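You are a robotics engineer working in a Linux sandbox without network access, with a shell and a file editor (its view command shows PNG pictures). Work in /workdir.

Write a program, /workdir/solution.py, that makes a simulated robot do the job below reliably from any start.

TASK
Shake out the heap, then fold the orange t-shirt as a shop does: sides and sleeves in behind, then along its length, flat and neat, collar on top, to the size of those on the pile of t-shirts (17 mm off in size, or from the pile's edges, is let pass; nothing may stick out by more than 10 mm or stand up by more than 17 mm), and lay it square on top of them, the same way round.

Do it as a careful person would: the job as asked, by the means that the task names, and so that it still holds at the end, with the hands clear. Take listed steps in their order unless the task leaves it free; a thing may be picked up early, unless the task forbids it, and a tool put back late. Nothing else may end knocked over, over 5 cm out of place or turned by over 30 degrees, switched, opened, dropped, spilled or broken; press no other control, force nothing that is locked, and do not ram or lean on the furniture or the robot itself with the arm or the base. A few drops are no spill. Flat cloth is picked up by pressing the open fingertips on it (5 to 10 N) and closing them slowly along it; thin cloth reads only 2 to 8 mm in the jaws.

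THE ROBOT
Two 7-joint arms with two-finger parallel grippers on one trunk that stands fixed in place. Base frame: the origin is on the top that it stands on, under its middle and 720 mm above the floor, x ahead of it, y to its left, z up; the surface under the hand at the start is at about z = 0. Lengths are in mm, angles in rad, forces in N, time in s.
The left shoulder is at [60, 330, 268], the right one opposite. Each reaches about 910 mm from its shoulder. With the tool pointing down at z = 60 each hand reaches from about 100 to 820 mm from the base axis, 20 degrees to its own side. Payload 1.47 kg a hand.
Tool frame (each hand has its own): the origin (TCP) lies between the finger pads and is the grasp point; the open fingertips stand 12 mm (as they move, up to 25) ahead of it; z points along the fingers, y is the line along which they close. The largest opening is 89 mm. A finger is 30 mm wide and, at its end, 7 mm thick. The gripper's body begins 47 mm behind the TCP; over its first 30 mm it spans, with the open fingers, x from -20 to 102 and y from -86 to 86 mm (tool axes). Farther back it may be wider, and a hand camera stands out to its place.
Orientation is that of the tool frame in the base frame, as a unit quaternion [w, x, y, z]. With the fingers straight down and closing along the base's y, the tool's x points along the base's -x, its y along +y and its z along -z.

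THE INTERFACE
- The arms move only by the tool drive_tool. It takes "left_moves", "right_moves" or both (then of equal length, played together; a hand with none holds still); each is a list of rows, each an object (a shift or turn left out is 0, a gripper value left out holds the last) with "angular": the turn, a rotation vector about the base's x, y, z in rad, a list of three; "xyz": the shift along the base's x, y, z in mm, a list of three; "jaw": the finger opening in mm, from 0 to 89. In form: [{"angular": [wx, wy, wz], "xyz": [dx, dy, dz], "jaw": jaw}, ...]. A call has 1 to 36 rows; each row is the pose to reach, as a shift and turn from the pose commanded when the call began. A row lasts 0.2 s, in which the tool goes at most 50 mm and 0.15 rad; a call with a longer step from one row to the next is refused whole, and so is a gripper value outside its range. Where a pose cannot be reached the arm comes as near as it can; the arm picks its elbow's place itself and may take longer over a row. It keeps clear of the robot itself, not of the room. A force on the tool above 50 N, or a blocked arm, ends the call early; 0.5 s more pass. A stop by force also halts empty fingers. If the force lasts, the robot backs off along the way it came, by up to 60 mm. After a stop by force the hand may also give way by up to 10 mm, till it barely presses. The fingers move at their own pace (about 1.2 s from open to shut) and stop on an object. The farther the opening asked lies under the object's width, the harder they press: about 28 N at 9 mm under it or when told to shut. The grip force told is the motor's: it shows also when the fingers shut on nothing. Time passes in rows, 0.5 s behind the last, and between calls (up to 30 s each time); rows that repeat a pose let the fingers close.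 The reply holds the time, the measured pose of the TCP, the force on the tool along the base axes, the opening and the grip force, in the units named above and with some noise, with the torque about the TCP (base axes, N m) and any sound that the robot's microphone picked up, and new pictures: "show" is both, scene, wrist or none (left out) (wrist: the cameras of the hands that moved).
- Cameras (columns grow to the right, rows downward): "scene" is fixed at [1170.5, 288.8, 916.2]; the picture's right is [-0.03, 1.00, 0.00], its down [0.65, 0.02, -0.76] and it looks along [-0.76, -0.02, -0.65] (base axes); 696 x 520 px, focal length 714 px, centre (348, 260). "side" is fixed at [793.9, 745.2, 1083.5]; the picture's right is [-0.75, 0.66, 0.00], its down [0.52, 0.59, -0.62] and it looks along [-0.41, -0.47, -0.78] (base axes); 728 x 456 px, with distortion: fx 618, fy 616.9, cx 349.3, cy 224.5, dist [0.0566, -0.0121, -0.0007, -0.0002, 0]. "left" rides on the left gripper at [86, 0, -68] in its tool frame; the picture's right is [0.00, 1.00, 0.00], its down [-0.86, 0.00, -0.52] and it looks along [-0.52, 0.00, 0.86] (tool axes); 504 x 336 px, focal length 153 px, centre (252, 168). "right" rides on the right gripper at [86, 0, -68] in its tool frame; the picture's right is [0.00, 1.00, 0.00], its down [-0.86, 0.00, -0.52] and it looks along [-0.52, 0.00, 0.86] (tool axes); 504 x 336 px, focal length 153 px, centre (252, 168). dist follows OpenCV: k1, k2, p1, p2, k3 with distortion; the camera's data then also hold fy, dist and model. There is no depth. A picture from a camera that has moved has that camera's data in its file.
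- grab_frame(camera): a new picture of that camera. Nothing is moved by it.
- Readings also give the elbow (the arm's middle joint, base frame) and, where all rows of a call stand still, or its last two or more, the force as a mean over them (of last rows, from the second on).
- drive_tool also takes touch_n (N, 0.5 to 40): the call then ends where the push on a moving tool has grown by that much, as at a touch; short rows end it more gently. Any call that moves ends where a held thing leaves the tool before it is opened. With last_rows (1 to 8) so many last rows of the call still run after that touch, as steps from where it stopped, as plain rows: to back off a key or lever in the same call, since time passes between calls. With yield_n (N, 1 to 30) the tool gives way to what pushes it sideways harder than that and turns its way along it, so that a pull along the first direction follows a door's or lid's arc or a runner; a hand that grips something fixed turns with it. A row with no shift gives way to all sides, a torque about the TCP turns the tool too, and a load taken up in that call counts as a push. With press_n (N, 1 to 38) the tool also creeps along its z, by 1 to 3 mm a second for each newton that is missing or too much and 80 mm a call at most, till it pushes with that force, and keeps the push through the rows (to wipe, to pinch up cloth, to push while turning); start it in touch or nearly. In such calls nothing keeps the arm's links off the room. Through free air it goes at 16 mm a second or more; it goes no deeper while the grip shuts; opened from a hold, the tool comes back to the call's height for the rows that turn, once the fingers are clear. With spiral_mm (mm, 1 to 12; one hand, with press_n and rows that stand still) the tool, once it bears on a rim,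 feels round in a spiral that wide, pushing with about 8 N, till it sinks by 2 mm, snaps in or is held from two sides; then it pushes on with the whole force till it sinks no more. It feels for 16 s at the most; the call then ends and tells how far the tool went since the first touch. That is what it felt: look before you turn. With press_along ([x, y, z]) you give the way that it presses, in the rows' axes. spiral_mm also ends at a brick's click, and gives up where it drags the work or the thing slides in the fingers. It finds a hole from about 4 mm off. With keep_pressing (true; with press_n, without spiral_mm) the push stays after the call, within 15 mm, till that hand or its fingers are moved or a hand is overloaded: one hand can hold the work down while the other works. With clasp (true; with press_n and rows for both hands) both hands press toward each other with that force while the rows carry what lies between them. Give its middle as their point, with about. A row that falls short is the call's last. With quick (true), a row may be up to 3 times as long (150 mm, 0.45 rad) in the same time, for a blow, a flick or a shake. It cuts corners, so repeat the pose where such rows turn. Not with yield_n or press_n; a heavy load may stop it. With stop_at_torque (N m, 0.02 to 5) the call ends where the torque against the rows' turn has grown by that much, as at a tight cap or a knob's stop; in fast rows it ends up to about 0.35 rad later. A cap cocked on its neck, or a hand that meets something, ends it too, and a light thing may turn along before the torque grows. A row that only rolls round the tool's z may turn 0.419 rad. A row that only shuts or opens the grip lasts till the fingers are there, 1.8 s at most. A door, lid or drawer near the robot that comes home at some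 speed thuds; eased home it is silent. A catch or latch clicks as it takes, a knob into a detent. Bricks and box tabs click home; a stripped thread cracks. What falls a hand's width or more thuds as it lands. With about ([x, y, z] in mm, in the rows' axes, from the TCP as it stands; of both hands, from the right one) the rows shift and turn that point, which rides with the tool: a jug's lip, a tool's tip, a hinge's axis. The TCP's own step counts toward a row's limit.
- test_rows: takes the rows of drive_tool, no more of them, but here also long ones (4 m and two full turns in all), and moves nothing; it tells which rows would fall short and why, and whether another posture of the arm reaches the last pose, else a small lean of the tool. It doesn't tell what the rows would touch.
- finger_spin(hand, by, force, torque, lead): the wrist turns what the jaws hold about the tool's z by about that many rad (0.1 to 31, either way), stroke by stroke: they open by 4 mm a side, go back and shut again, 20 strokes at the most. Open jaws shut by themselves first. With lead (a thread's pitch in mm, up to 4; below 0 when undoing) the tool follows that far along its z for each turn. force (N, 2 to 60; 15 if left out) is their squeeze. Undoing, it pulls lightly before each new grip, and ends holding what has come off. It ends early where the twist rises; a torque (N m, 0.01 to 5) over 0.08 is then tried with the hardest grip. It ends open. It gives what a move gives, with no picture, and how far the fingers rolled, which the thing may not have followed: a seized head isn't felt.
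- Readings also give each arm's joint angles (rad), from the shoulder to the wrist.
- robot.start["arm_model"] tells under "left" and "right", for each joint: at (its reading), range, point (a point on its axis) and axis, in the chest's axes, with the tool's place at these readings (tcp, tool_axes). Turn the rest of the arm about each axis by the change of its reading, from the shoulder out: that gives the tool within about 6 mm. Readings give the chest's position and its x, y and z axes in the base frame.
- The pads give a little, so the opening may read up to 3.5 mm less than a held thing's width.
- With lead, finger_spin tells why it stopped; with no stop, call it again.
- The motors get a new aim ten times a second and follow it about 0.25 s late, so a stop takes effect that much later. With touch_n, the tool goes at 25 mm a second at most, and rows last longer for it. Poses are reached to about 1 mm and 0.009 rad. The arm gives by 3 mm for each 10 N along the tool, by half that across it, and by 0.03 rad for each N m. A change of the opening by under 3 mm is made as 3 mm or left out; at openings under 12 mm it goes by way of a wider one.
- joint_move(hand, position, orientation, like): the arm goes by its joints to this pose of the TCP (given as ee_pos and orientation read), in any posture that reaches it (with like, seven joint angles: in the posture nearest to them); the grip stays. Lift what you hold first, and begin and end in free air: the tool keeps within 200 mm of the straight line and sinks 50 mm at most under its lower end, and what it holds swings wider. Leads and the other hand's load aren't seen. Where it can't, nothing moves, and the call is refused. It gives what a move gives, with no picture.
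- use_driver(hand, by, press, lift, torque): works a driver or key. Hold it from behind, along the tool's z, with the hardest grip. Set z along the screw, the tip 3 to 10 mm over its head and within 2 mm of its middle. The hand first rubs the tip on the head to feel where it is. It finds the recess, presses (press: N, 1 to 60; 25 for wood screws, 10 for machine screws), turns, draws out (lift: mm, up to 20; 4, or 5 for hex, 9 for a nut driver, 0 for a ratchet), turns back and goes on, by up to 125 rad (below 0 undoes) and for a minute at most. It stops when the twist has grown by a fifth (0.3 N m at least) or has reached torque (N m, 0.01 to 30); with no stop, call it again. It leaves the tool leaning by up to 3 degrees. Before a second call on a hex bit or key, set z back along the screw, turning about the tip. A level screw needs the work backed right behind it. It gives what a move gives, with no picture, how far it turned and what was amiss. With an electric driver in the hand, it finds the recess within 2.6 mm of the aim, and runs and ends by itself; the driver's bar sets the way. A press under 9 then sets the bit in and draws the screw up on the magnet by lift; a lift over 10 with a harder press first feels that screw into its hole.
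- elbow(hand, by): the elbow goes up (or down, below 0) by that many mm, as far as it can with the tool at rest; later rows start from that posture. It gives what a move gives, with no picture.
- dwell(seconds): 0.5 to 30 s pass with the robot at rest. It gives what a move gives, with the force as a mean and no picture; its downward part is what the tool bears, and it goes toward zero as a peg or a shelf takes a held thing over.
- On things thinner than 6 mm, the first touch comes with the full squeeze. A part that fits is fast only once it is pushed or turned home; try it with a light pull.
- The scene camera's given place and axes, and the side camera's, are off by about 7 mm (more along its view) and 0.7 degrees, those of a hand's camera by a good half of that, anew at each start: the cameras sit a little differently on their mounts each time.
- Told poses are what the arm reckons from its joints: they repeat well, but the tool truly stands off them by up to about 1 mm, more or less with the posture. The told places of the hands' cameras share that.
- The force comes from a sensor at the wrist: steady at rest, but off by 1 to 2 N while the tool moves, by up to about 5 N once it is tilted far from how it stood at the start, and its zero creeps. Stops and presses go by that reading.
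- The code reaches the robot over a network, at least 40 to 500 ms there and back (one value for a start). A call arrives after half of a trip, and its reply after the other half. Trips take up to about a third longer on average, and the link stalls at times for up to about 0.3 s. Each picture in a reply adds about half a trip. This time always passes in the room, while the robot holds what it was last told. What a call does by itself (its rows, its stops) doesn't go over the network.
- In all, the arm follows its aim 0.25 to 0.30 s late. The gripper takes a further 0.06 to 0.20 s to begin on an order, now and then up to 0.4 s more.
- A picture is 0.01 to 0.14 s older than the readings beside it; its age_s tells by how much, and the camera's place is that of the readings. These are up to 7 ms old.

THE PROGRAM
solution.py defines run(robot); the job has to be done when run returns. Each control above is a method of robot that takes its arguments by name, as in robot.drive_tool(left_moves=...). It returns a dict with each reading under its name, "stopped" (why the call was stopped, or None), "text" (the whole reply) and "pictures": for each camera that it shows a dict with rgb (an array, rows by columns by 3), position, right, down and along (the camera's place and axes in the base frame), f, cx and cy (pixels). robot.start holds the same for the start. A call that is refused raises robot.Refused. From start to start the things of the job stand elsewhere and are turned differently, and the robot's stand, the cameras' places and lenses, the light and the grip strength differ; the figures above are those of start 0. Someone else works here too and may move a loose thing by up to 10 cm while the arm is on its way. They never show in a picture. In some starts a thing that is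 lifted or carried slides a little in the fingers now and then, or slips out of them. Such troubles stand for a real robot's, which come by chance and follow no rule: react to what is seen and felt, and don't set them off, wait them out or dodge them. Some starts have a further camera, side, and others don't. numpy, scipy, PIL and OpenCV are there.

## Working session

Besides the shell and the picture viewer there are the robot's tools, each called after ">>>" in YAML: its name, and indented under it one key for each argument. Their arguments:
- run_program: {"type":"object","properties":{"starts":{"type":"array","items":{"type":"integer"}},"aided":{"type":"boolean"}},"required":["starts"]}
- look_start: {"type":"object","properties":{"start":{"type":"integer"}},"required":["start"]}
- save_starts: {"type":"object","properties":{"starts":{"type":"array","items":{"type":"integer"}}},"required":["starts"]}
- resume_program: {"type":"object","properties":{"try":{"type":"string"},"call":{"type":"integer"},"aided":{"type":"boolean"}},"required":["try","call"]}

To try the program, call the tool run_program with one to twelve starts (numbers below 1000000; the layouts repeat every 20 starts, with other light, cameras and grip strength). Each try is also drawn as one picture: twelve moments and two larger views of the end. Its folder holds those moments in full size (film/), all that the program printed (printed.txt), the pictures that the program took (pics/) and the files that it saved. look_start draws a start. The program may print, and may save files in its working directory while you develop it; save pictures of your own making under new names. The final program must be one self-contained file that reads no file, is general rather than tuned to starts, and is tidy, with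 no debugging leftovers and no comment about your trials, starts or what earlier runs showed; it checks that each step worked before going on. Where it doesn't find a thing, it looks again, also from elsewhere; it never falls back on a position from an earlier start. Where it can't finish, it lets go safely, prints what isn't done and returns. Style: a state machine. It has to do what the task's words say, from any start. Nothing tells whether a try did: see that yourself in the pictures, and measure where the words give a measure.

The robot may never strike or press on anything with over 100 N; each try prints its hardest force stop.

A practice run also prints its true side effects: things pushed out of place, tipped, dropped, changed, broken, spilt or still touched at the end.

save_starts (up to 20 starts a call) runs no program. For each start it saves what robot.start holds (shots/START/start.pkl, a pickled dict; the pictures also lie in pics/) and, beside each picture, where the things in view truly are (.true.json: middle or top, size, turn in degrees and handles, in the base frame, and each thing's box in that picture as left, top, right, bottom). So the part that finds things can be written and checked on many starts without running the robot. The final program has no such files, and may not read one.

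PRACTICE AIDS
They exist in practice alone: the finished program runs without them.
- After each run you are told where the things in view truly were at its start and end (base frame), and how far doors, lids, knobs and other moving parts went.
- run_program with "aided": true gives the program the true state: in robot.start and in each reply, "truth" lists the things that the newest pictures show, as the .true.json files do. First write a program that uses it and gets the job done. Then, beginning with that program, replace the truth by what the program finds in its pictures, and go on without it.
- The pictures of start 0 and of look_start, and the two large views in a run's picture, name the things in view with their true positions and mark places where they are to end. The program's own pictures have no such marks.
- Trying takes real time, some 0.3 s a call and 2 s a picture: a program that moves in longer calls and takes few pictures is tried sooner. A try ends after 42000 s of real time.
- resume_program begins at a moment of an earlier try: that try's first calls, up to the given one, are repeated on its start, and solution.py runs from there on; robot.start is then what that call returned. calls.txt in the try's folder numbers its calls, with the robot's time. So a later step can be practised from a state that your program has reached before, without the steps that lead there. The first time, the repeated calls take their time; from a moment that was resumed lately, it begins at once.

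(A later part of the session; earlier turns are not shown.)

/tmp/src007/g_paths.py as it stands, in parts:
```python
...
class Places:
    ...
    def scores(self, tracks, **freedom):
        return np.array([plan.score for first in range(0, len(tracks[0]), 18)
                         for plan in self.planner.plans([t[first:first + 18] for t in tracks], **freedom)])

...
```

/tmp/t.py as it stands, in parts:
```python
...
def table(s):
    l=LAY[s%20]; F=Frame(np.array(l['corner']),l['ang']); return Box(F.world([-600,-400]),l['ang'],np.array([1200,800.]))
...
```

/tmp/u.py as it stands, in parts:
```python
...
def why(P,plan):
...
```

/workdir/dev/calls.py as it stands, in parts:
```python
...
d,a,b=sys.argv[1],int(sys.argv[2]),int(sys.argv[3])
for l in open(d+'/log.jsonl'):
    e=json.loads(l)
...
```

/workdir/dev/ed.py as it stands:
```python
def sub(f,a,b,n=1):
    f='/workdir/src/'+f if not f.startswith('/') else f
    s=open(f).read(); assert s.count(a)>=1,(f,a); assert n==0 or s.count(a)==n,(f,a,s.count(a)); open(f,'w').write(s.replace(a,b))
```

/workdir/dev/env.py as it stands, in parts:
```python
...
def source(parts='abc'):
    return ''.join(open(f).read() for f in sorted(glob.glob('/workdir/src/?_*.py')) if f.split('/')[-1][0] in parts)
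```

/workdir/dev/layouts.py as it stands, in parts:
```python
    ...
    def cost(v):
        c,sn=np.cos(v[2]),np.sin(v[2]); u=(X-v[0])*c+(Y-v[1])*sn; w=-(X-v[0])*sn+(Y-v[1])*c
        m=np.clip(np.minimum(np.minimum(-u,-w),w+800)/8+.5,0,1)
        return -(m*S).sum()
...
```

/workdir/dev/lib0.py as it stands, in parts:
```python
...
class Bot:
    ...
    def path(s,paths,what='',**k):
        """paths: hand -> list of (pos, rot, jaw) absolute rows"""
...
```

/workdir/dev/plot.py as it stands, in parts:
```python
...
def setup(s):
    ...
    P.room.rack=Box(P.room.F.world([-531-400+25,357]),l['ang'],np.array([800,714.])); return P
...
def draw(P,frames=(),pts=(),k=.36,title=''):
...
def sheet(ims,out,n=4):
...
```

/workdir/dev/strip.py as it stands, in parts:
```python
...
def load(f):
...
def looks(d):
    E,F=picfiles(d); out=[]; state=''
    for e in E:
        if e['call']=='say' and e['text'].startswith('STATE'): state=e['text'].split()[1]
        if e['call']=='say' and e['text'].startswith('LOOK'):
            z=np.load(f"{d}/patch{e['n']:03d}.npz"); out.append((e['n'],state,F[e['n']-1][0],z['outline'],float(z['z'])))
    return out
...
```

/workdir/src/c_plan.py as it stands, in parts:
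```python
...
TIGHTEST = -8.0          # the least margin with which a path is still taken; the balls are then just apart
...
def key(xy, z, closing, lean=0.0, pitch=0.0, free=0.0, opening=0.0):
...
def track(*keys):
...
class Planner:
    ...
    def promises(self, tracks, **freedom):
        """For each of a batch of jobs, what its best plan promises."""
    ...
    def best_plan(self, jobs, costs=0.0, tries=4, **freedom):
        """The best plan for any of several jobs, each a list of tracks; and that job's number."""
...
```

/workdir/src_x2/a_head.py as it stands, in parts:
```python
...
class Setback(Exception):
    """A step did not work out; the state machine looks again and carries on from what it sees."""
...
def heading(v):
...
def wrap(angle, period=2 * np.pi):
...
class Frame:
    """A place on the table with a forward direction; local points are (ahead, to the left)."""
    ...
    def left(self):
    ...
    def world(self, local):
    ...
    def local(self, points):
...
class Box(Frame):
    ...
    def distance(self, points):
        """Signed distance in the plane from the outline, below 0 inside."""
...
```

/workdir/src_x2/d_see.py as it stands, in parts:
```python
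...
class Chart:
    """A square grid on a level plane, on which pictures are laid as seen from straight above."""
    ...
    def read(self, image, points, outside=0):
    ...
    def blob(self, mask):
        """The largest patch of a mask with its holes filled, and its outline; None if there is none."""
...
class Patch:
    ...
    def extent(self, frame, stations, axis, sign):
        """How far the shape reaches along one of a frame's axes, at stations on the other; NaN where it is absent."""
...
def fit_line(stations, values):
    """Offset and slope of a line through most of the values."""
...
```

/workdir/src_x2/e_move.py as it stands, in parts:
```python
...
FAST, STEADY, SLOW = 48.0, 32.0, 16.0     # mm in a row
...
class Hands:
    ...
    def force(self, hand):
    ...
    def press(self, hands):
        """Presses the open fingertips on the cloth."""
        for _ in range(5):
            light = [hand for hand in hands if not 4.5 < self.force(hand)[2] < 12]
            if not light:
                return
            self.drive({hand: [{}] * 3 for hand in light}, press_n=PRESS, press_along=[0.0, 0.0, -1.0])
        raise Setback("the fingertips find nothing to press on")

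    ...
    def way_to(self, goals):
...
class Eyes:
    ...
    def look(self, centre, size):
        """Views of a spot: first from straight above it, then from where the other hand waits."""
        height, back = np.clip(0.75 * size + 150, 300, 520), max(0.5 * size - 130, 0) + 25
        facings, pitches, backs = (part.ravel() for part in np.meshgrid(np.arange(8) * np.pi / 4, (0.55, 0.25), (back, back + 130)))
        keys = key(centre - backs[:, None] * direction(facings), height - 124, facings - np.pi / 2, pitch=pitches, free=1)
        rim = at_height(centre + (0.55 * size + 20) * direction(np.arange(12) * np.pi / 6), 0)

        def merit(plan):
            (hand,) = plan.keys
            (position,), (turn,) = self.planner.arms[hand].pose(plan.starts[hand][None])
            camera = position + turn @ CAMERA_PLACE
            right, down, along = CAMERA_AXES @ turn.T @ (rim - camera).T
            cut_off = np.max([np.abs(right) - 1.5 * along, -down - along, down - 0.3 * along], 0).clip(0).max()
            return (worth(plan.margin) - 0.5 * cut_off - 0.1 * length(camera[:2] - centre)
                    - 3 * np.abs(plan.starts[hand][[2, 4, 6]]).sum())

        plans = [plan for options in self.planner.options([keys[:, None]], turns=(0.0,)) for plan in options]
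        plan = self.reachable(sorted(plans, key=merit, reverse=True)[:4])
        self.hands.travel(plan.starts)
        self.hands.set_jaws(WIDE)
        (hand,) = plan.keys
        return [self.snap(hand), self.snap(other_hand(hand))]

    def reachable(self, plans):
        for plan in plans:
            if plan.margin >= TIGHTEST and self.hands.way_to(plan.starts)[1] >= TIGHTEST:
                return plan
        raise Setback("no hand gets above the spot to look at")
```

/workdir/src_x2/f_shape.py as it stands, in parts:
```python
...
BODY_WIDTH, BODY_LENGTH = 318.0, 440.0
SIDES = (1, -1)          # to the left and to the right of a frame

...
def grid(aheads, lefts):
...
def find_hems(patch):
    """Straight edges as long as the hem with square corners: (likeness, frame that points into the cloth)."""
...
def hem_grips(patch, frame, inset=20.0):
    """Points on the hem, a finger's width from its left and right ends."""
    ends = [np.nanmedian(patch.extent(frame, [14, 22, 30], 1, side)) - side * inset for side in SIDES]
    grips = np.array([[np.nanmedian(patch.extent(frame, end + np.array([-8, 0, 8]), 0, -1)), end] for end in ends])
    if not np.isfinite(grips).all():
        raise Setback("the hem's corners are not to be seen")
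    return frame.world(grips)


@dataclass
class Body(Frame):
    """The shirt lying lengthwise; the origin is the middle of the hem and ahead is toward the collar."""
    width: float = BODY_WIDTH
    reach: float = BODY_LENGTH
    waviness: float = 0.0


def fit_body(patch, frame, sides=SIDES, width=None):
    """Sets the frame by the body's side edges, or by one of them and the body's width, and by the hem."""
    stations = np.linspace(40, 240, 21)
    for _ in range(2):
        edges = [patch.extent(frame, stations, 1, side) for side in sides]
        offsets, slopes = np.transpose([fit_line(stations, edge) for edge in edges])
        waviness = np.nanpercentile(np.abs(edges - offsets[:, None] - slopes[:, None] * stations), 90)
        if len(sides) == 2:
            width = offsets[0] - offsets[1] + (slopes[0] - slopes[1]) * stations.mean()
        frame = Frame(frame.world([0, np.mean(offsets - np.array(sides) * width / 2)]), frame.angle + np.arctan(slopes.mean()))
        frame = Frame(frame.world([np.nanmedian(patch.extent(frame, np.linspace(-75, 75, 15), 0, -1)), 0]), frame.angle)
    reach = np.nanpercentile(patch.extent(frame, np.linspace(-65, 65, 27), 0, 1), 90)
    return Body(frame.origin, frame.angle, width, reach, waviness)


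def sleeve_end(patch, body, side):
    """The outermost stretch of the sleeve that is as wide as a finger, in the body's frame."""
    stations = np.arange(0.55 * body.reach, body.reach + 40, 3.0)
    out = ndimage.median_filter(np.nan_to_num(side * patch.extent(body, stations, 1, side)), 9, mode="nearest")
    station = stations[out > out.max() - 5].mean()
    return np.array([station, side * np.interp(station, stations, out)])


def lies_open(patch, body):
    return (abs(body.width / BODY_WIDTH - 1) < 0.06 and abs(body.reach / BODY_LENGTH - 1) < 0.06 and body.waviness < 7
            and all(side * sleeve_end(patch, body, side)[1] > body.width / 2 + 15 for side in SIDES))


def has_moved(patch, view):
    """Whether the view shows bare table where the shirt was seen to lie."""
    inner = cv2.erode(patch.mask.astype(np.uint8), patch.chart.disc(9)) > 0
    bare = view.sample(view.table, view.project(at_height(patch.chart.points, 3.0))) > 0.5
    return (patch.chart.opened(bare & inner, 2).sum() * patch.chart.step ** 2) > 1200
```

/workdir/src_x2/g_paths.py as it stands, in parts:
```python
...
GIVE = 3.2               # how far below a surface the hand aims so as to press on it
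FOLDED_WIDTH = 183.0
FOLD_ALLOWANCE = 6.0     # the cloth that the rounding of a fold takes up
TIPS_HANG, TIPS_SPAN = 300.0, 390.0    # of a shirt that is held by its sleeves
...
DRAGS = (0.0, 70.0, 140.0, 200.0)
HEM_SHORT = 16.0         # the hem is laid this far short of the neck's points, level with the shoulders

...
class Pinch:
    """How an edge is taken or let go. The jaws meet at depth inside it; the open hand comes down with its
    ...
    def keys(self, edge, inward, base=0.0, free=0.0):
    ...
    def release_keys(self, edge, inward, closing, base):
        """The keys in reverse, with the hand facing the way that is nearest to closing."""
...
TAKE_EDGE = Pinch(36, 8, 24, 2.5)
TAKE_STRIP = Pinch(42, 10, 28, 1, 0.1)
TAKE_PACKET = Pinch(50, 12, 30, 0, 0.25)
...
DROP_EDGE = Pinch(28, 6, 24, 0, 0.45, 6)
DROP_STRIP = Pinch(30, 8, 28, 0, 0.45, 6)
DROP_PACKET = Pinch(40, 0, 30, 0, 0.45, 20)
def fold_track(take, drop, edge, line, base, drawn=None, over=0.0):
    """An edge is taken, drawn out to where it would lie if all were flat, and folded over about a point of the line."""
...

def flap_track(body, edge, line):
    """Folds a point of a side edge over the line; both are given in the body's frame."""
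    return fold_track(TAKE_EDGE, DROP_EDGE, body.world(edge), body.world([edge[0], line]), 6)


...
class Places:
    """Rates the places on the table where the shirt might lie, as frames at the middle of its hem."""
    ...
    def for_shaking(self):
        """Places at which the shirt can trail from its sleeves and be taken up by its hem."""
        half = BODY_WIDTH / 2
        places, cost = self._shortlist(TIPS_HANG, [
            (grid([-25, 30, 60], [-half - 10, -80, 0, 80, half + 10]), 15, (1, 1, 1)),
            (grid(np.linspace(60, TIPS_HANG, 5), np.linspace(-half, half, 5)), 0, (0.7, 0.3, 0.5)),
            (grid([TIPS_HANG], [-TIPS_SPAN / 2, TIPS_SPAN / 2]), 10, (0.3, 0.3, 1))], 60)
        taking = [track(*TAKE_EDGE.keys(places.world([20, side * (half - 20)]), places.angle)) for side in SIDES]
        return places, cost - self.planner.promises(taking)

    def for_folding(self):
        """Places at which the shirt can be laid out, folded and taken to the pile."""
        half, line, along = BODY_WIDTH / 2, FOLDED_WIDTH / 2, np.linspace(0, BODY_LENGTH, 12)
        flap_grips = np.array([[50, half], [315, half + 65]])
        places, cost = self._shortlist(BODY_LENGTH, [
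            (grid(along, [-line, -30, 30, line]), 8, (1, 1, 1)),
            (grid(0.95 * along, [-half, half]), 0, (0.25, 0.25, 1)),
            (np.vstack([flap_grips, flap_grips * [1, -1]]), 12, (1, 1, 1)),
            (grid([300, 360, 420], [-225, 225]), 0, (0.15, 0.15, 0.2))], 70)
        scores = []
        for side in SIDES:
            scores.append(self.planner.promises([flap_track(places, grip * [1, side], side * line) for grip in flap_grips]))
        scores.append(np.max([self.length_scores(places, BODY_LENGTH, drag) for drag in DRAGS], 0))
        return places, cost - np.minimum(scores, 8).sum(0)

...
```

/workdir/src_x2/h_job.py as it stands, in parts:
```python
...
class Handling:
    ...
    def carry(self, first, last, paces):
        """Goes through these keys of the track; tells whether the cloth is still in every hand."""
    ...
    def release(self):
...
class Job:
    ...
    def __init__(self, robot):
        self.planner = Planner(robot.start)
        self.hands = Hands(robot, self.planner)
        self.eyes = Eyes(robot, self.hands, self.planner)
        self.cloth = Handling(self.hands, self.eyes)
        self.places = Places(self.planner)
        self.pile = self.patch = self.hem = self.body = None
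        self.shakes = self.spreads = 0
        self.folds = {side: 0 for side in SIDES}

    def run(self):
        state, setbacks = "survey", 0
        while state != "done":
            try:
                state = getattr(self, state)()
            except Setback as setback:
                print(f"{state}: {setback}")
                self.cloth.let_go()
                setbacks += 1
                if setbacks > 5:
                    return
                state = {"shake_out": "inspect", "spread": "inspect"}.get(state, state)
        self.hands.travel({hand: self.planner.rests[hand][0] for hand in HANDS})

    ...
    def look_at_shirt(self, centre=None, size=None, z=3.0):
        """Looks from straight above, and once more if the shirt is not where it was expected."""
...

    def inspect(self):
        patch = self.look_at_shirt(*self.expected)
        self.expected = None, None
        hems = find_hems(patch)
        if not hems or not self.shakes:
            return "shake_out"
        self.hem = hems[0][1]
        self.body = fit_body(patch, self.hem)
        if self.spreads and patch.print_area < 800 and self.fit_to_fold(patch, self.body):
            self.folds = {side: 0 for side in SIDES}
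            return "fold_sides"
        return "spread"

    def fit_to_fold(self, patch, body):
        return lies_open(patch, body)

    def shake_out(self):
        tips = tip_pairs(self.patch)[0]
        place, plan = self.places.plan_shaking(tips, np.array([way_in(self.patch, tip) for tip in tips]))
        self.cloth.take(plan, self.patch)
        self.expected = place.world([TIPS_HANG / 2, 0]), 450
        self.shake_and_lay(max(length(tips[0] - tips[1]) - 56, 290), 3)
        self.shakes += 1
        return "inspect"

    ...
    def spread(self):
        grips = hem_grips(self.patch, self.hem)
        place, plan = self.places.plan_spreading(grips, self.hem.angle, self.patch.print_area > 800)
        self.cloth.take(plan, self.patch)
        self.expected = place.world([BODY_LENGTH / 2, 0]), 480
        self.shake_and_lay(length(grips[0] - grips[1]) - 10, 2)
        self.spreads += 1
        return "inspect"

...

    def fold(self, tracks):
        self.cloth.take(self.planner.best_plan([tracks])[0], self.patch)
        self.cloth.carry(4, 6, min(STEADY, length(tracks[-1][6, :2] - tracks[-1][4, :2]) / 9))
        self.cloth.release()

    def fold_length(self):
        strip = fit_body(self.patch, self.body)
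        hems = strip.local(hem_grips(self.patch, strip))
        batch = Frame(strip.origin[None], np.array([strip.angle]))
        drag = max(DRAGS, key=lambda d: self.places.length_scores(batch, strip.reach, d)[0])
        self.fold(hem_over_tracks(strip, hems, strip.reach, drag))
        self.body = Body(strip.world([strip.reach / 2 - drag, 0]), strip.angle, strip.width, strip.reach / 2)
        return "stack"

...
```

```bash
cd /workdir; python3 - <<'E'
import sys; sys.path.insert(0,'dev')
from ed import sub
# ---- moving
sub('e_move.py','''        for _ in range(5):
            light = [hand for hand in hands if not 4.5 < self.force(hand)[2] < 12]
''','''        for least in (4.5, 4.5, 4.5, 3.0, 2.5):
            light = [hand for hand in hands if not least < self.force(hand)[2] < 12]
''')
sub('e_move.py','''        plan = self.reachable(sorted(plans, key=merit, reverse=True)[:4])
''','''        plan = self.reachable(sorted((plan for plan in plans if plan.margin >= TIGHTEST), key=merit, reverse=True)[:8])
''')
sub('e_move.py','''            if plan.margin >= TIGHTEST and self.hands.way_to(plan.starts)[1] >= TIGHTEST:''','''            if self.hands.way_to(plan.starts)[1] >= TIGHTEST:''')
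# ---- shape
sub('f_shape.py','''def sleeve_end(patch, body, side):''','''def aim_at_neck(patch, body):
    """The body with its axis turned, about the middle of the hem, into the line about which the neck is symmetric."""
    stations = np.arange(-170, 171, 1.0)
    top = np.nan_to_num(patch.extent(body, stations, 0, 1))
    middles, halves = np.arange(110, 231)[:, None], np.arange(10, 100)
    tilt = 2 * halves * stations[middles] / body.reach
    skew = np.minimum(np.abs(top[middles + halves] - top[middles - halves] + tilt), 12).mean(1)
    return replace(body, angle=body.angle + np.arctan(stations[middles[np.argmin(skew), 0]] / body.reach))


def end_points(patch, frame, lefts, sign):
    """The points of the outline at the frame's front (1) or back (-1) end at these distances to its left."""
    points = np.array([[np.median(patch.extent(frame, left + np.array([-8, 0, 8]), 0, sign)), left] for left in lefts])
    if not np.isfinite(points).all():
        raise Setback("the edge to be taken is not to be seen")
    return points


def sleeve_end(patch, body, side):''')
sub('f_shape.py','''    grips = np.array([[np.nanmedian(patch.extent(frame, end + np.array([-8, 0, 8]), 0, -1)), end] for end in ends])
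    if not np.isfinite(grips).all():
        raise Setback("the hem's corners are not to be seen")
    return frame.world(grips)
''','''    return frame.world(end_points(patch, frame, ends, -1))
''')
sub('f_shape.py','''def lies_open(patch, body):
    return (abs(body.width / BODY_WIDTH - 1) < 0.06 and abs(body.reach / BODY_LENGTH - 1) < 0.06 and body.waviness < 7
            and all(side * sleeve_end(patch, body, side)[1] > body.width / 2 + 15 for side in SIDES))
''','''def body_lies_open(body):
    return abs(body.width / BODY_WIDTH - 1) < 0.12 and abs(body.reach / BODY_LENGTH - 1) < 0.06


def sleeves_lie_open(patch, body):
    return all(side * sleeve_end(patch, body, side)[1] > SLEEVE_TIP[1] - 20 for side in SIDES)
''')
sub('f_shape.py','''SIDES = (1, -1) ''','''SLEEVE_TIP = np.array([315.0, 228.0])
SIDES = (1, -1) ''')
# ---- paths
sub('g_paths.py','''TAKE_STRIP = Pinch(42''','''TAKE_CUFF = Pinch(30, 4, 17, 2.5)
TAKE_STRIP = Pinch(42''')
sub('g_paths.py','''DROP_STRIP = Pinch(30''','''DROP_CUFF = Pinch(26, -1, 17, 0, 0.45, 6)
DROP_STRIP = Pinch(30''')
sub('g_paths.py','''def flap_track(body, edge, line):
    """Folds a point of a side edge over the line; both are given in the body's frame."""
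    return fold_track(TAKE_EDGE, DROP_EDGE, body.world(edge), body.world([edge[0], line]), 6)
''','''def shoulder_tracks(body, shoulders, back=230.0, height=260.0, drag=12.0):
    """Lifts the shirt by these points of its shoulders, so that the sleeves fall open, and lays it down again."""
    inward = body.angle + np.pi
    return [track(*TAKE_EDGE.keys(body.world([a, b]), inward), key(body.world([a - TAKE_EDGE.depth - back, b]), height, inward, free=1),
                  *DROP_EDGE.release_keys(body.world([a + drag, b]), inward, inward, 0)) for a, b in shoulders]


def flap_tracks(body, edge, cuff, line, base=6.0):
    """Folds a point of a side edge and the end of the sleeve over the line; all are given in the body's frame."""
    return [fold_track(take, drop, body.world(point), body.world([point[0], line]), height)
            for take, drop, point, height in ((TAKE_EDGE, DROP_EDGE, edge, 6.0), (TAKE_CUFF, DROP_CUFF, cuff, base))]
''')
sub('g_paths.py','''            (grid(np.linspace(60, TIPS_HANG, 5), np.linspace(-half, half, 5)), 0, (0.7, 0.3, 0.5)),
            (grid([TIPS_HANG], [-TIPS_SPAN / 2, TIPS_SPAN / 2]), 10, (0.3, 0.3, 1))], 60)''','''            (grid(np.linspace(60, TIPS_HANG, 5), np.linspace(-half, half, 7)), 0, (0.7, 0.3, 3)),
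            (grid([TIPS_HANG], [-TIPS_SPAN / 2, TIPS_SPAN / 2]), 10, (0.3, 0.3, 3))], 60)''')
sub('g_paths.py','''        flap_grips = np.array([[50, half], [315, half + 65]])''','''        flap_grips = np.array([[50, half], SLEEVE_TIP])''')
sub('g_paths.py','''        scores = []
        for side in SIDES:
            scores.append(self.planner.promises([flap_track(places, grip * [1, side], side * line) for grip in flap_grips]))
''','''        scores = [self.planner.promises(flap_tracks(places, *flap_grips * [1, side], side * line)) for side in SIDES]
        scores.append(self.planner.promises(shoulder_tracks(places, [[400, side * SHOULDER_GRIP] for side in SIDES])))
''')
sub('g_paths.py','''HEM_SHORT = 16.0 ''','''SHOULDER_GRIP = 140.0
HEM_SHORT = 16.0 ''')
E
cat > /tmp/w.py <<'E'
exec(open('/tmp/u.py').read().split("PL={")[0])
import pickle
out={}
for s in map(int,sys.argv[2:]):
    P=setup(s); t=time.time(); pl=Places(P); places,cost=pl.for_folding(); i=np.argmin(cost); F=Frame(places.origin[i],places.angle[i]); t=time.time()-t
    sp,sc=pl.for_shaking(); j=np.argmin(sc); S=Frame(sp.origin[j],sp.angle[j])
    out[s]=(F.origin,F.angle,S.origin,S.angle)
    print('==',s,np.round(F.origin),round(np.degrees(F.angle)),'cost',round(cost[i]),f'{t:.0f}s','shake',round(sc[j]),flush=True)
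    def show(name,jobs,**k):
        p,n=P.best_plan(jobs,**k); print('  ',name,why(P,p),flush=True)
    for b in(128,155): show(f'sh{b}',[shoulder_tracks(F,[[464-.46*b,sd*b] for sd in SIDES])])
    for side in SIDES: show(f'side{side}',[flap_tracks(F,np.array([34,side*159.]),SLEEVE_TIP*[1,side],side*91.5)])
pickle.dump(out,open(sys.argv[1],'wb'))
E
export OMP_NUM_THREADS=1 OPENBLAS_NUM_THREADS=1; (python3 /tmp/w.py /tmp/pl0.pkl 0 1 2 3 4 5 6 7 8 9 > /tmp/w0.txt 2>&1 &  python3 /tmp/w.py /tmp/pl1.pkl 10 11 12 13 14 15 16 17 18 19 > /tmp/w1.txt 2>&1; wait); cat /tmp/w0.txt /tmp/w1.txt
```

```text
== 0 [251. 200.] 258 cost 59 19s shake -3
   sh128 6/2 lr 
   sh155 -13/4 lr r:post 2@4.8
   side1 12/1 lr 
   side-1 -23/11 rl l:post -17@1.0 l:room -3@9.0 l:miss -55@5.5 arms -22@2.0
== 1 [495.  74.] 168 cost 79 19s shake -7
   sh128 -26/8 rl r:post -0@7.0 l:self -26@8.0
   sh155 -55/8 lr l:post -43@5.0 r:joint -28@8.0 arms -52@7.0
   side1 6/2 rl 
   side-1 9/1 lr 
== 2 [385.  70.] 270 cost -1 23s shake -12
   sh128 7/1 rl 
   sh155 9/1 rl 
   side1 6/1 lr 
   side-1 23/1 lr 
== 3 [236. 230.] 258 cost 109 22s shake 16
   sh128 -4/5 lr l:pile 3@3.0 r:post -1@3.2
   sh155 -28/4 lr r:post -26@3.2
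   side1 -3/2 lr 
   side-1 -47/7 rl r:joint 3@4.3 l:post -45@1.0 l:room -18@5.5 arms -39@9.0
== 4 [503. -39.] 144 cost 145 19s shake 27
   sh128 -6/1 rl r:pile 4@3.0 l:room -6@1.0
   sh155 1/2 rl l:room -0@7.0
   side1 5/2 lr 
   side-1 10/2 rl 
== 5 [545.  30.] 180 cost 43 18s shake -12
   sh128 -0/3 rl r:joint 1@7.0
   sh155 -4/1 rl arms -4@7.0
   side1 5/1 lr 
   side-1 30/1 rl 
== 6 [531. -65.] 150 cost 93 16s shake -12
   sh128 3/1 rl 
   sh155 6/3 rl 
   side1 13/2 rl 
   side-1 6/1 lr 
== 7 [317. 144.] 276 cost -3 17s shake -12
   sh128 13/1 rl 
   sh155 14/1 lr 
   side1 14/1 lr 
   side-1 14/0 lr 
== 8 [531. -35.] 150 cost 94 15s shake -12
   sh128 4/1 rl l:joint 4@1.0
   sh155 3/3 rl arms 3@7.0
   side1 14/1 rl 
   side-1 8/2 lr r:miss -1@6.0
== 9 [561. -50.] 150 cost 48 13s shake -12
   sh128 15/1 rl 
   sh155 5/1 rl 
   side1 13/1 rl 
   side-1 8/2 lr r:miss -26@6.0
== 10 [91. 52.] 6 cost 63 19s shake -12
   sh128 5/1 lr 
   sh155 9/1 lr 
   side1 -14/4 lr l:joint -11@3.0 l:self -2@3.0 r:room -5@2.0 arms -13@2.0
   side-1 5/1 lr 
== 11 [561. -50.] 150 cost 26 23s shake -12
   sh128 15/1 rl 
   sh155 5/1 rl 
   side1 6/1 rl 
   side-1 6/2 lr r:miss -91@6.0
== 12 [504.  22.] 162 cost 48 21s shake -12
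   sh128 -2/6 rl r:post 3@7.0 l:self 3@8.0
   sh155 -12/7 rl r:post -12@7.0
   side1 6/2 rl 
   side-1 10/1 lr 
== 13 [576. -80.] 150 cost 19 23s shake -12
   sh128 8/1 rl 
   sh155 3/1 rl r:post 3@7.0
   side1 6/1 rl 
   side-1 13/2 rl 
== 14 [35. 44.] 12 cost 127 22s shake -5
   sh128 6/1 lr 
   sh155 10/1 lr 
   side1 2/5 lr r:joint -0@8.0 r:room 2@2.0
   side-1 1/3 rl r:post 3@8.0
== 15 [136.   7.] 6 cost 84 17s shake -12
   sh128 30/1 lr 
   sh155 22/1 lr 
   side1 14/1 lr 
   side-1 6/2 rl 
== 16 [161.  68.] 342 cost 51 17s shake -12
   sh128 14/1 lr 
   sh155 6/1 lr 
   side1 11/1 rl 
   side-1 1/1 lr 
== 17 [177. 174.] 324 cost 104 19s shake 21
   sh128 30/1 lr 
   sh155 13/1 lr 
   side1 12/1 rl 
   side-1 6/1 lr 
== 18 [530.  45.] 180 cost 33 19s shake -12
   sh128 5/2 rl 
   sh155 -1/0 rl r:post -1@7.0
   side1 6/1 lr 
   side-1 29/1 rl 
== 19 [555. -16.] 168 cost 65 14s shake -12
   sh128 -3/1 rl r:post -3@7.0
   sh155 9/1 rl 
   side1 5/1 rl 
   side-1 28/1 rl 
```

```bash
cd /workdir; cat > /tmp/d.py <<'E'
exec(open('/workdir/dev/plot.py').read())
o={**pickle.load(open('/tmp/pl0.pkl','rb')),**pickle.load(open('/tmp/pl1.pkl','rb'))}
sheet([draw(setup(s),[Frame(*o[s][:2])],title=str(s),k=.3) for s in range(20)],'view/a.png',5)
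E
python3 /tmp/d.py
```

```text
(no output)
```

View /workdir/view/a.png

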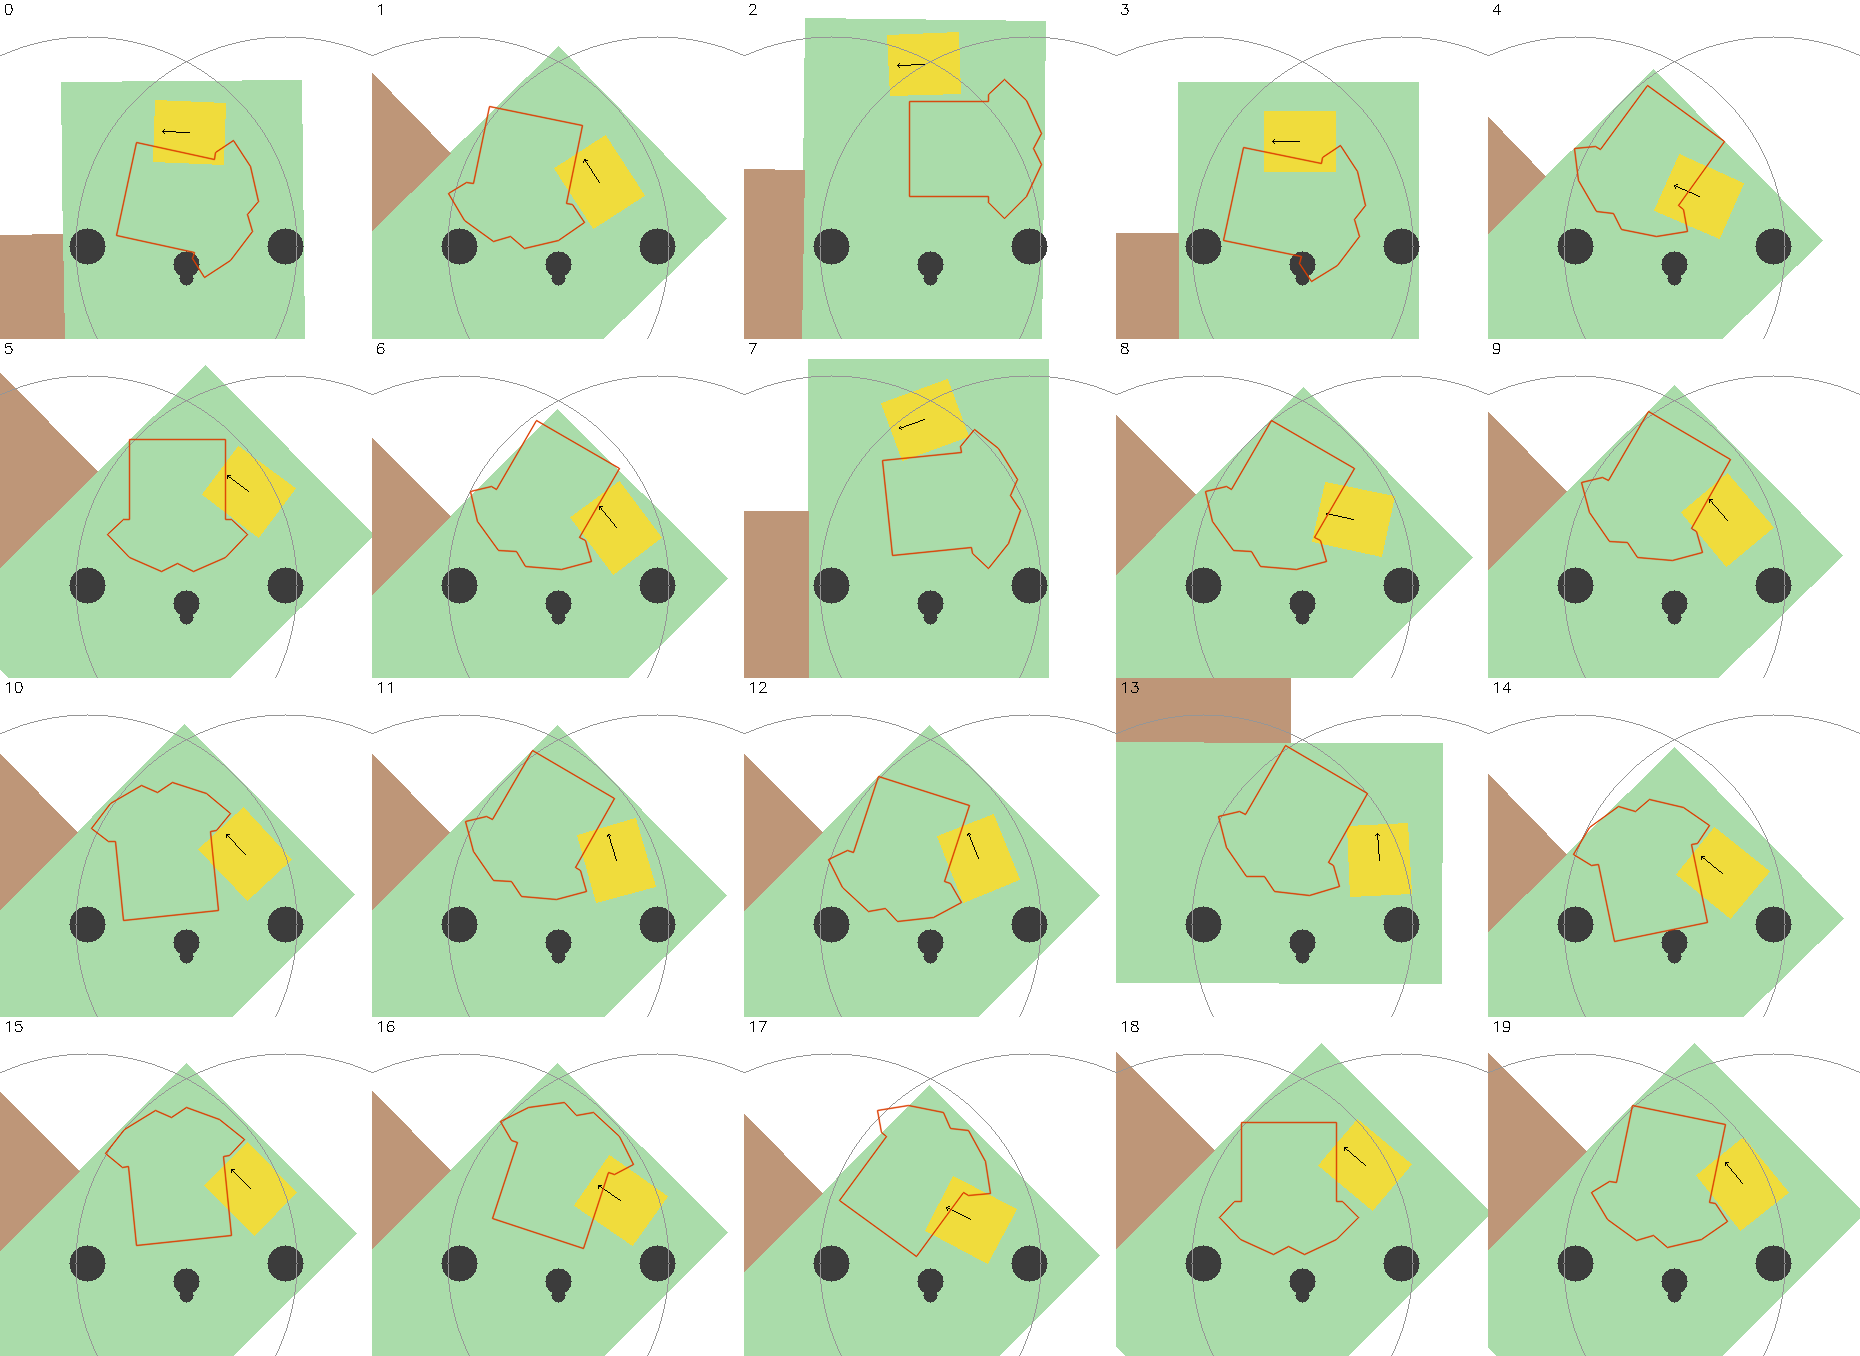

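```bash
cd /workdir; python3 - <<'E'
import sys,re; sys.path.insert(0,'dev')
from ed import sub
s=open('src/f_shape.py').read()
a=s.index('@dataclass\nclass Body'); b=s.index('def end_points')
s=s[:a]+'''@dataclass
class Body(Frame):
    """The shirt lying lengthwise; the origin is the middle of the hem and ahead is toward the collar."""
    width: float = BODY_WIDTH
    reach: float = BODY_LENGTH


def with_ends(patch, frame, width):
    """The body along this frame's axis, from the hem to the points of the neck."""
    back = np.nanmedian(patch.extent(frame, np.linspace(-75, 75, 15), 0, -1))
    front = np.nanpercentile(patch.extent(frame, np.linspace(-65, 65, 27), 0, 1), 90)
    if not np.isfinite(front - back):
        raise Setback("the shirt does not lie where it was laid")
    return Body(frame.world([back, 0]), frame.angle, width, front - back)


def fit_body(patch, frame):
    """The open shirt; its axis runs from the middle of the hem to where the neck is symmetric about it."""
    stations = np.arange(-190, 191, 1.0)
    middles, halves = np.arange(100, 281)[:, None], np.arange(10, 100)
    body = with_ends(patch, frame, BODY_WIDTH)
    for _ in range(2):
        left, right = (np.median(np.nan_to_num(patch.extent(body, [25, 35, 45], 1, side))) for side in SIDES)
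        hem = Frame(body.world([0, (left + right) / 2]), body.angle)
        top = np.nan_to_num(patch.extent(hem, stations, 0, 1))
        tilt = 2 * halves * stations[middles] / BODY_LENGTH
        skew = np.minimum(np.abs(top[middles + halves] - top[middles - halves] + tilt), 12).mean(1)
        body = with_ends(patch, Frame(hem.origin, hem.angle + np.arctan(stations[middles[np.argmin(skew), 0]] / BODY_LENGTH)), left - right)
    return body


def fit_strip(patch, frame, sides=SIDES):
    """The shirt with these sides folded in; its axis runs half the folded width from their edges."""
    stations, width = np.linspace(30, 380, 26), FOLDED_WIDTH
    for _ in range(2):
        offsets, slopes = np.transpose([fit_line(stations, patch.extent(frame, stations, 1, side)) for side in sides])
        if len(sides) == 2:
            width = offsets[0] - offsets[1] + (slopes[0] - slopes[1]) * stations.mean()
        frame = Frame(frame.world([0, np.mean(offsets - np.array(sides) * width / 2)]), frame.angle + np.arctan(slopes.mean()))
    return with_ends(patch, frame, width)


'''+s[b:]
s=s.replace("SLEEVE_TIP =","FOLDED_WIDTH = 183.0\nSLEEVE_TIP =")
open('src/f_shape.py','w').write(s)
sub('g_paths.py','FOLDED_WIDTH = 183.0\n','')
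E
cat > dev/pt.py <<'E'
import sys; sys.path.insert(0,'/workdir/dev')
from env import *; exec(source('abcdefg'))
def patch_of(f):
    o=np.load(f)['outline']; ch=Chart(o.mean(0),480,1.5); m=cv2.fillPoly(np.zeros(ch.points.shape[:2],'u1'),[np.round((o-ch.corner)/1.5).astype('i4')],1)
    p=ch.blob(m); p.print_mask=m*0>0; return p
def looks_truth(d):
    t=None; state=''
    for l in open(d+'/log.jsonl'):
        e=json.loads(l)
        if e['call']!='say':
            for x in e['r'].get('truth') or []:
                if x['name'].startswith('orange'): t=x
        elif e['text'].startswith('STATE'): state=e['text'].split()[1]
        elif e['text'].startswith('LOOK'): yield e['n'],state,patch_of(f"{d}/patch{e['n']:03d}.npz"),t
E
cat > /tmp/a.py <<'E'
exec(open('/workdir/dev/pt.py').read())
for d in sorted(glob.glob('runs/010_*')+glob.glob('runs/007_*')):
    for n,state,p,t in looks_truth(d):
        if state!='inspect' or t is None or t['lies_open']<.7: continue
        C=np.array(t['own_corners'])[:,:2]; o=C[:2].mean(0); T=Frame(o,heading(np.array(t['neck'][:2])-o))
        hs=find_hems(p)
        if not hs: print(d,n,'no hem',t['lies_open']); continue
        b=fit_body(p,hs[0][1])
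        print(d[5:],n,'open',t['lies_open'],'hem',round(hs[0][0],2),'o',np.round(T.local(b.origin)),'ang',round(np.degrees(wrap(b.angle-T.angle)),1),'w',round(b.width),'L',round(b.reach),'sleeves',[np.round(sleeve_end(p,b,s)).tolist() for s in SIDES],'true',np.round(b.local(C[2:])).tolist())
E
python3 /tmp/a.py
```

```text
007_start1 61 open 0.89 hem 0.91 o [-7.  0.] ang -7.4 w 329 L 423 sleeves [[314.0, 212.0], [341.0, -200.0]] true [[289.0, 168.0], [349.0, -190.0]]
007_start10 61 open 0.87 hem 0.89 o [-11.   2.] ang 0.1 w 321 L 422 sleeves [[307.0, 184.0], [276.0, -222.0]] true [[294.0, 155.0], [297.0, -180.0]]
007_start11 61 open 0.9 hem 0.93 o [-3.  1.] ang 0.4 w 323 L 425 sleeves [[309.0, 188.0], [283.0, -222.0]] true [[303.0, 153.0], [301.0, -181.0]]
007_start12 61 open 0.87 hem 0.89 o [-10.   2.] ang 0.2 w 325 L 420 sleeves [[309.0, 188.0], [272.0, -214.0]] true [[300.0, 145.0], [295.0, -164.0]]
007_start13 63 open 0.91 hem 0.95 o [-9.  3.] ang 0.0 w 325 L 420 sleeves [[294.0, 216.0], [296.0, -220.0]] true [[307.0, 184.0], [302.0, -191.0]]
007_start2 61 open 0.93 hem 0.92 o [-8.  0.] ang -0.2 w 322 L 434 sleeves [[309.0, 202.0], [290.0, -210.0]] true [[307.0, 171.0], [307.0, -161.0]]
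007_start4 59 open 0.85 hem 0.77 o [-1. -4.] ang 0.7 w 327 L 410 sleeves [[296.0, 158.0], [274.0, -216.0]] true [[310.0, 138.0], [285.0, -173.0]]
runs/007_start5 61 no hem 0.9
007_start6 60 open 0.87 hem 0.86 o [-6.  5.] ang 0.3 w 310 L 432 sleeves [[343.0, 194.0], [290.0, -216.0]] true [[324.0, 165.0], [309.0, -170.0]]
007_start8 61 open 0.86 hem 0.97 o [-7.  0.] ang 0.3 w 326 L 419 sleeves [[320.0, 178.0], [271.0, -218.0]] true [[290.0, 140.0], [294.0, -169.0]]
007_start9 61 open 0.88 hem 0.96 o [-5.  1.] ang -0.3 w 324 L 426 sleeves [[303.0, 178.0], [299.0, -222.0]] true [[291.0, 146.0], [305.0, -185.0]]
010_start21 86 open 0.86 hem 0.8 o [-10.  -1.] ang 0.8 w 322 L 422 sleeves [[310.0, 208.0], [340.0, -189.0]] true [[309.0, 192.0], [343.0, -129.0]]
010_start22 79 open 0.99 hem 0.93 o [-9. -3.] ang 9.0 w 323 L 439 sleeves [[367.0, 196.0], [283.0, -288.0]] true [[366.0, 180.0], [285.0, -279.0]]
010_start28 75 open 0.93 hem 0.87 o [-3.  2.] ang 0.1 w 326 L 431 sleeves [[330.0, 218.0], [276.0, -212.0]] true [[330.0, 199.0], [318.0, -162.0]]
010_start29 90 open 0.89 hem 0.95 o [-12.   5.] ang -0.2 w 323 L 430 sleeves [[340.0, 200.0], [310.0, -222.0]] true [[348.0, 161.0], [307.0, -205.0]]
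010_start30 82 open 0.89 hem 0.94 o [-4. 10.] ang -10.0 w 323 L 427 sleeves [[294.0, 236.0], [336.0, -158.0]] true [[280.0, 196.0], [342.0, -118.0]]
010_start31 82 open 0.91 hem 0.89 o [-7.  1.] ang 8.1 w 326 L 432 sleeves [[363.0, 150.0], [309.0, -246.0]] true [[385.0, 113.0], [308.0, -204.0]]
010_start36 91 open 0.89 hem 0.85 o [-16.   0.] ang -0.1 w 322 L 432 sleeves [[337.0, 202.0], [320.0, -202.0]] true [[322.0, 164.0], [317.0, -167.0]]
010_start42 76 open 0.99 hem 0.93 o [-10.   1.] ang 0.1 w 324 L 437 sleeves [[329.0, 244.0], [320.0, -240.0]] true [[328.0, 228.0], [322.0, -228.0]]
```

```bash
cd /workdir; python3 - <<'E'
import sys,re; sys.path.insert(0,'dev')
from ed import sub
sub('f_shape.py','np.arange(100, 281)[:, None], np.arange(10, 100)','np.arange(155, 226)[:, None], np.arange(10, 120)')
sub('f_shape.py','SLEEVE_TIP = np.array([315.0, 228.0])','SLEEVE_TIP = np.array([322.0, 238.0])')
sub('f_shape.py','> SLEEVE_TIP[1] - 20 for','> SLEEVE_TIP[1] - 10 for')
s=open('src/h_job.py').read()
a=s.index('    def inspect(self):'); b=s.index('    def shake_out(self):')
s=s[:a]+'''    def inspect(self):
        patch = self.look_at_shirt(*self.expected)
        self.expected = None, None
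        hems = find_hems(patch)
        if self.laid is not None:
            hems = [hem for hem in hems if abs(wrap(hem[1].angle - self.laid.angle)) < 0.4] or [(0, self.laid)]
        if not hems or not self.shakes:
            return "shake_out"
        self.hem = hems[0][1]
        if self.laid is None:
            return "spread"
        self.body, self.laid = fit_body(patch, self.hem), None
        if patch.print_area > 800 or not body_lies_open(self.body):
            return "spread"
        if not sleeves_lie_open(patch, self.body) and self.lifts < 2:
            return "open_sleeves"
        self.folded = []
        return "fold_sides"

'''+s[b:]
a=s.index('        self.spreads += 1'); b=s.index('    def fold(self, tracks):')
s=s[:a]+'''        self.laid, self.lifts = place, 0
        return "inspect"

    def open_sleeves(self):
        self.lifts += 1
        jobs = [shoulder_tracks(self.body, end_points(self.patch, self.body, np.array(SIDES) * grip, 1)) for grip in SHOULDER_GRIPS]
        self.cloth.take(self.planner.best_plan(jobs, 6 * np.arange(len(jobs)))[0], self.patch)
        self.expected, self.laid = (self.body.world([BODY_LENGTH / 2, 0]), 480), self.body
        self.cloth.carry(4, 5, (FAST, STEADY))
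        self.cloth.release()
        return "inspect"

    def fold_sides(self):
        if self.folded:
            patch = self.look_at_shirt(self.body.world([BODY_LENGTH / 2, 0]), 440, z=5.0)
            self.body = fit_strip(patch, self.body, self.folded)
        todo = [side for side in SIDES if side not in self.folded]
        if not todo:
            return "fold_length"
        side = min(todo, key=lambda s: self.pile.distance(self.body.world([BODY_LENGTH / 2, s * BODY_WIDTH / 2])))
        stations = np.arange(34, 120, 4.0)
        inside = self.eyes.room.table.distance(self.body.world(grid(stations, [side * BODY_WIDTH / 2]))) < -16
        station = stations[np.argmax(inside)]
        edge = np.array([station, np.nanmedian(self.patch.extent(self.body, station + np.array([-8, 0, 8]), 1, side))])
        self.fold(flap_tracks(self.body, edge, sleeve_end(self.patch, self.body, side), side * FOLDED_WIDTH / 2, 6 + 6 * len(self.folded)))
        self.folded.append(side)
        return "fold_sides"

'''+s[b:]
s=s.replace("strip = fit_body(self.patch, self.body)","strip = self.body")
s=s.replace('''        self.pile = self.patch = self.hem = self.body = None
        self.shakes = self.spreads = 0
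        self.folds = {side: 0 for side in SIDES}
''','''        self.pile = self.patch = self.hem = self.body = self.laid = None
        self.shakes = self.lifts = 0
        self.folded = []
''')
s=s.replace('''"spread": "inspect"}''','''"spread": "inspect", "open_sleeves": "inspect"}''')
s=s.replace("hem_grips(self.patch, strip))","hem_grips(self.patch, strip, 24))")
open('src/h_job.py','w').write(s)
sub('g_paths.py','SHOULDER_GRIP = 140.0','SHOULDER_GRIPS = (150.0, 128.0)')
sub('g_paths.py','side * SHOULDER_GRIP]','side * np.mean(SHOULDER_GRIPS)]')
E
python3 /tmp/a.py | cut -c1-150; sed -n 1,223p dev/mock.py | grep -n "def \|class " ; cat /tmp/relax2.py
```

```text
007_start1 61 open 0.89 hem 0.91 o [-7.  1.] ang -7.4 w 328 L 423 sleeves [[315.0, 212.0], [341.0, -200.0]] true [[289.0, 167.0], [349.0, -190.0]]
007_start10 61 open 0.87 hem 0.89 o [-11.   2.] ang 0.1 w 321 L 422 sleeves [[307.0, 184.0], [276.0, -222.0]] true [[294.0, 155.0], [297.0, -180.0]]
007_start11 61 open 0.9 hem 0.93 o [-3.  0.] ang 0.4 w 324 L 425 sleeves [[306.0, 188.0], [283.0, -222.0]] true [[303.0, 153.0], [301.0, -180.0]]
007_start12 61 open 0.87 hem 0.89 o [-10.   2.] ang 0.2 w 325 L 420 sleeves [[309.0, 188.0], [272.0, -214.0]] true [[300.0, 145.0], [295.0, -164.0]]
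007_start13 63 open 0.91 hem 0.95 o [-9.  3.] ang 0.0 w 325 L 420 sleeves [[294.0, 216.0], [296.0, -220.0]] true [[307.0, 184.0], [302.0, -191.0]]
007_start2 61 open 0.93 hem 0.92 o [-8.  0.] ang -0.2 w 322 L 434 sleeves [[309.0, 202.0], [290.0, -210.0]] true [[307.0, 171.0], [307.0, -161.0]]
007_start4 59 open 0.85 hem 0.77 o [-1. -4.] ang 0.6 w 327 L 409 sleeves [[295.0, 159.0], [273.0, -214.0]] true [[310.0, 138.0], [285.0, -173.0]]
runs/007_start5 61 no hem 0.9
007_start6 60 open 0.87 hem 0.86 o [-6.  5.] ang 0.3 w 310 L 432 sleeves [[343.0, 194.0], [290.0, -216.0]] true [[324.0, 165.0], [309.0, -170.0]]
007_start8 61 open 0.86 hem 0.97 o [-7.  0.] ang 0.3 w 326 L 419 sleeves [[320.0, 178.0], [271.0, -218.0]] true [[290.0, 140.0], [294.0, -169.0]]
007_start9 61 open 0.88 hem 0.96 o [-5.  1.] ang -0.3 w 324 L 426 sleeves [[303.0, 178.0], [299.0, -222.0]] true [[291.0, 146.0], [305.0, -185.0]]
010_start21 86 open 0.86 hem 0.8 o [-10.  -1.] ang 1.0 w 322 L 421 sleeves [[311.0, 206.0], [338.0, -190.0]] true [[309.0, 191.0], [342.0, -130.0]]
010_start22 79 open 0.99 hem 0.93 o [-9.  2.] ang -0.3 w 320 L 437 sleeves [[333.0, 248.0], [323.0, -244.0]] true [[332.0, 231.0], [326.0, -235.0]]
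010_start28 75 open 0.93 hem 0.87 o [-3.  2.] ang 0.3 w 326 L 431 sleeves [[332.0, 218.0], [276.0, -212.0]] true [[331.0, 199.0], [318.0, -163.0]]
010_start29 90 open 0.89 hem 0.95 o [-12.   5.] ang -0.2 w 323 L 430 sleeves [[340.0, 200.0], [310.0, -222.0]] true [[348.0, 161.0], [307.0, -205.0]]
010_start30 82 open 0.89 hem 0.94 o [-4.  5.] ang -0.4 w 322 L 424 sleeves [[311.0, 188.0], [317.0, -208.0]] true [[309.0, 151.0], [318.0, -168.0]]
010_start31 82 open 0.91 hem 0.89 o [-6.  1.] ang 0.2 w 326 L 428 sleeves [[347.0, 200.0], [335.0, -202.0]] true [[365.0, 164.0], [332.0, -160.0]]
010_start36 91 open 0.89 hem 0.85 o [-16.   0.] ang 0.0 w 322 L 431 sleeves [[338.0, 202.0], [320.0, -204.0]] true [[323.0, 163.0], [316.0, -168.0]]
010_start42 76 open 0.99 hem 0.93 o [-10.   1.] ang 0.1 w 324 L 437 sleeves [[329.0, 244.0], [320.0, -240.0]] true [[328.0, 228.0], [322.0, -228.0]]
8:def shirt_mesh():
13:    def pairs(di,dj):
20:class Cloth:
21:    def __init__(s,world):
24:    def ground(s,x):
26:    def step(s,dt,tips):
53:    def grip(s,h,tip,R,opening):
62:    def slack(s,tips):
65:class Refused(Exception): pass
66:class World:
67:    def __init__(s,l):
70:class Robot:
72:    def __init__(s,n,out,state='heap',slip=0.):
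80:    def heap(s,l,state):
92:    def fk(s,h): p,R=s.arms[h].pose(s.q[h][None]); return p[0],R[0]
93:    def tip(s,h):
95:    def support(s,h):
99:    def force(s,h):
103:    def reply(s,stopped):
109:    def truth(s):
112:    def check(s):
119:    def run_for(s,T,before):
123:    def fingers(s,T):
134:    def drive_tool(s,left_moves=None,right_moves=None,touch_n=None,press_n=None,press_along=None,quick=False,show=None):
167:    def joint_move(s,hand,position,orientation,like):
174:    def dwell(s,seconds): s.n+=1; s.run_for(seconds,{h:s.tip(h) for h in HANDS}); return s.reply(None)
175:    def grab_frame(s,camera):
177:    def render(s,cam):
185:        def poly(P,col,draw=True):
_pp=Places.plan_spreading; _ps=Places.plan_shaking; _last={}
def _a(s,*a): r=_ps(s,*a); _last['p']=r[0]; _last['k']=.75; return r
def _b(s,*a): r=_pp(s,*a); _last['p']=r[0]; _last['k']=1; return r
Places.plan_shaking=_a; Places.plan_spreading=_b
def _tele(f):
    def g(s,*a):
        try: return f(s,*a)
        finally:
            c=s.hands.robot._r.cloth; p=_last['p']; x=p.world(c.uv*[_last['k'],-1]); c.x=at_height(x,np.maximum(c.ground(at_height(x,0)),0)+2); c.v*=0; c.calm=99
    return g
Job.shake_out=_tele(Job.shake_out); Job.spread=_tele(Job.spread)
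```

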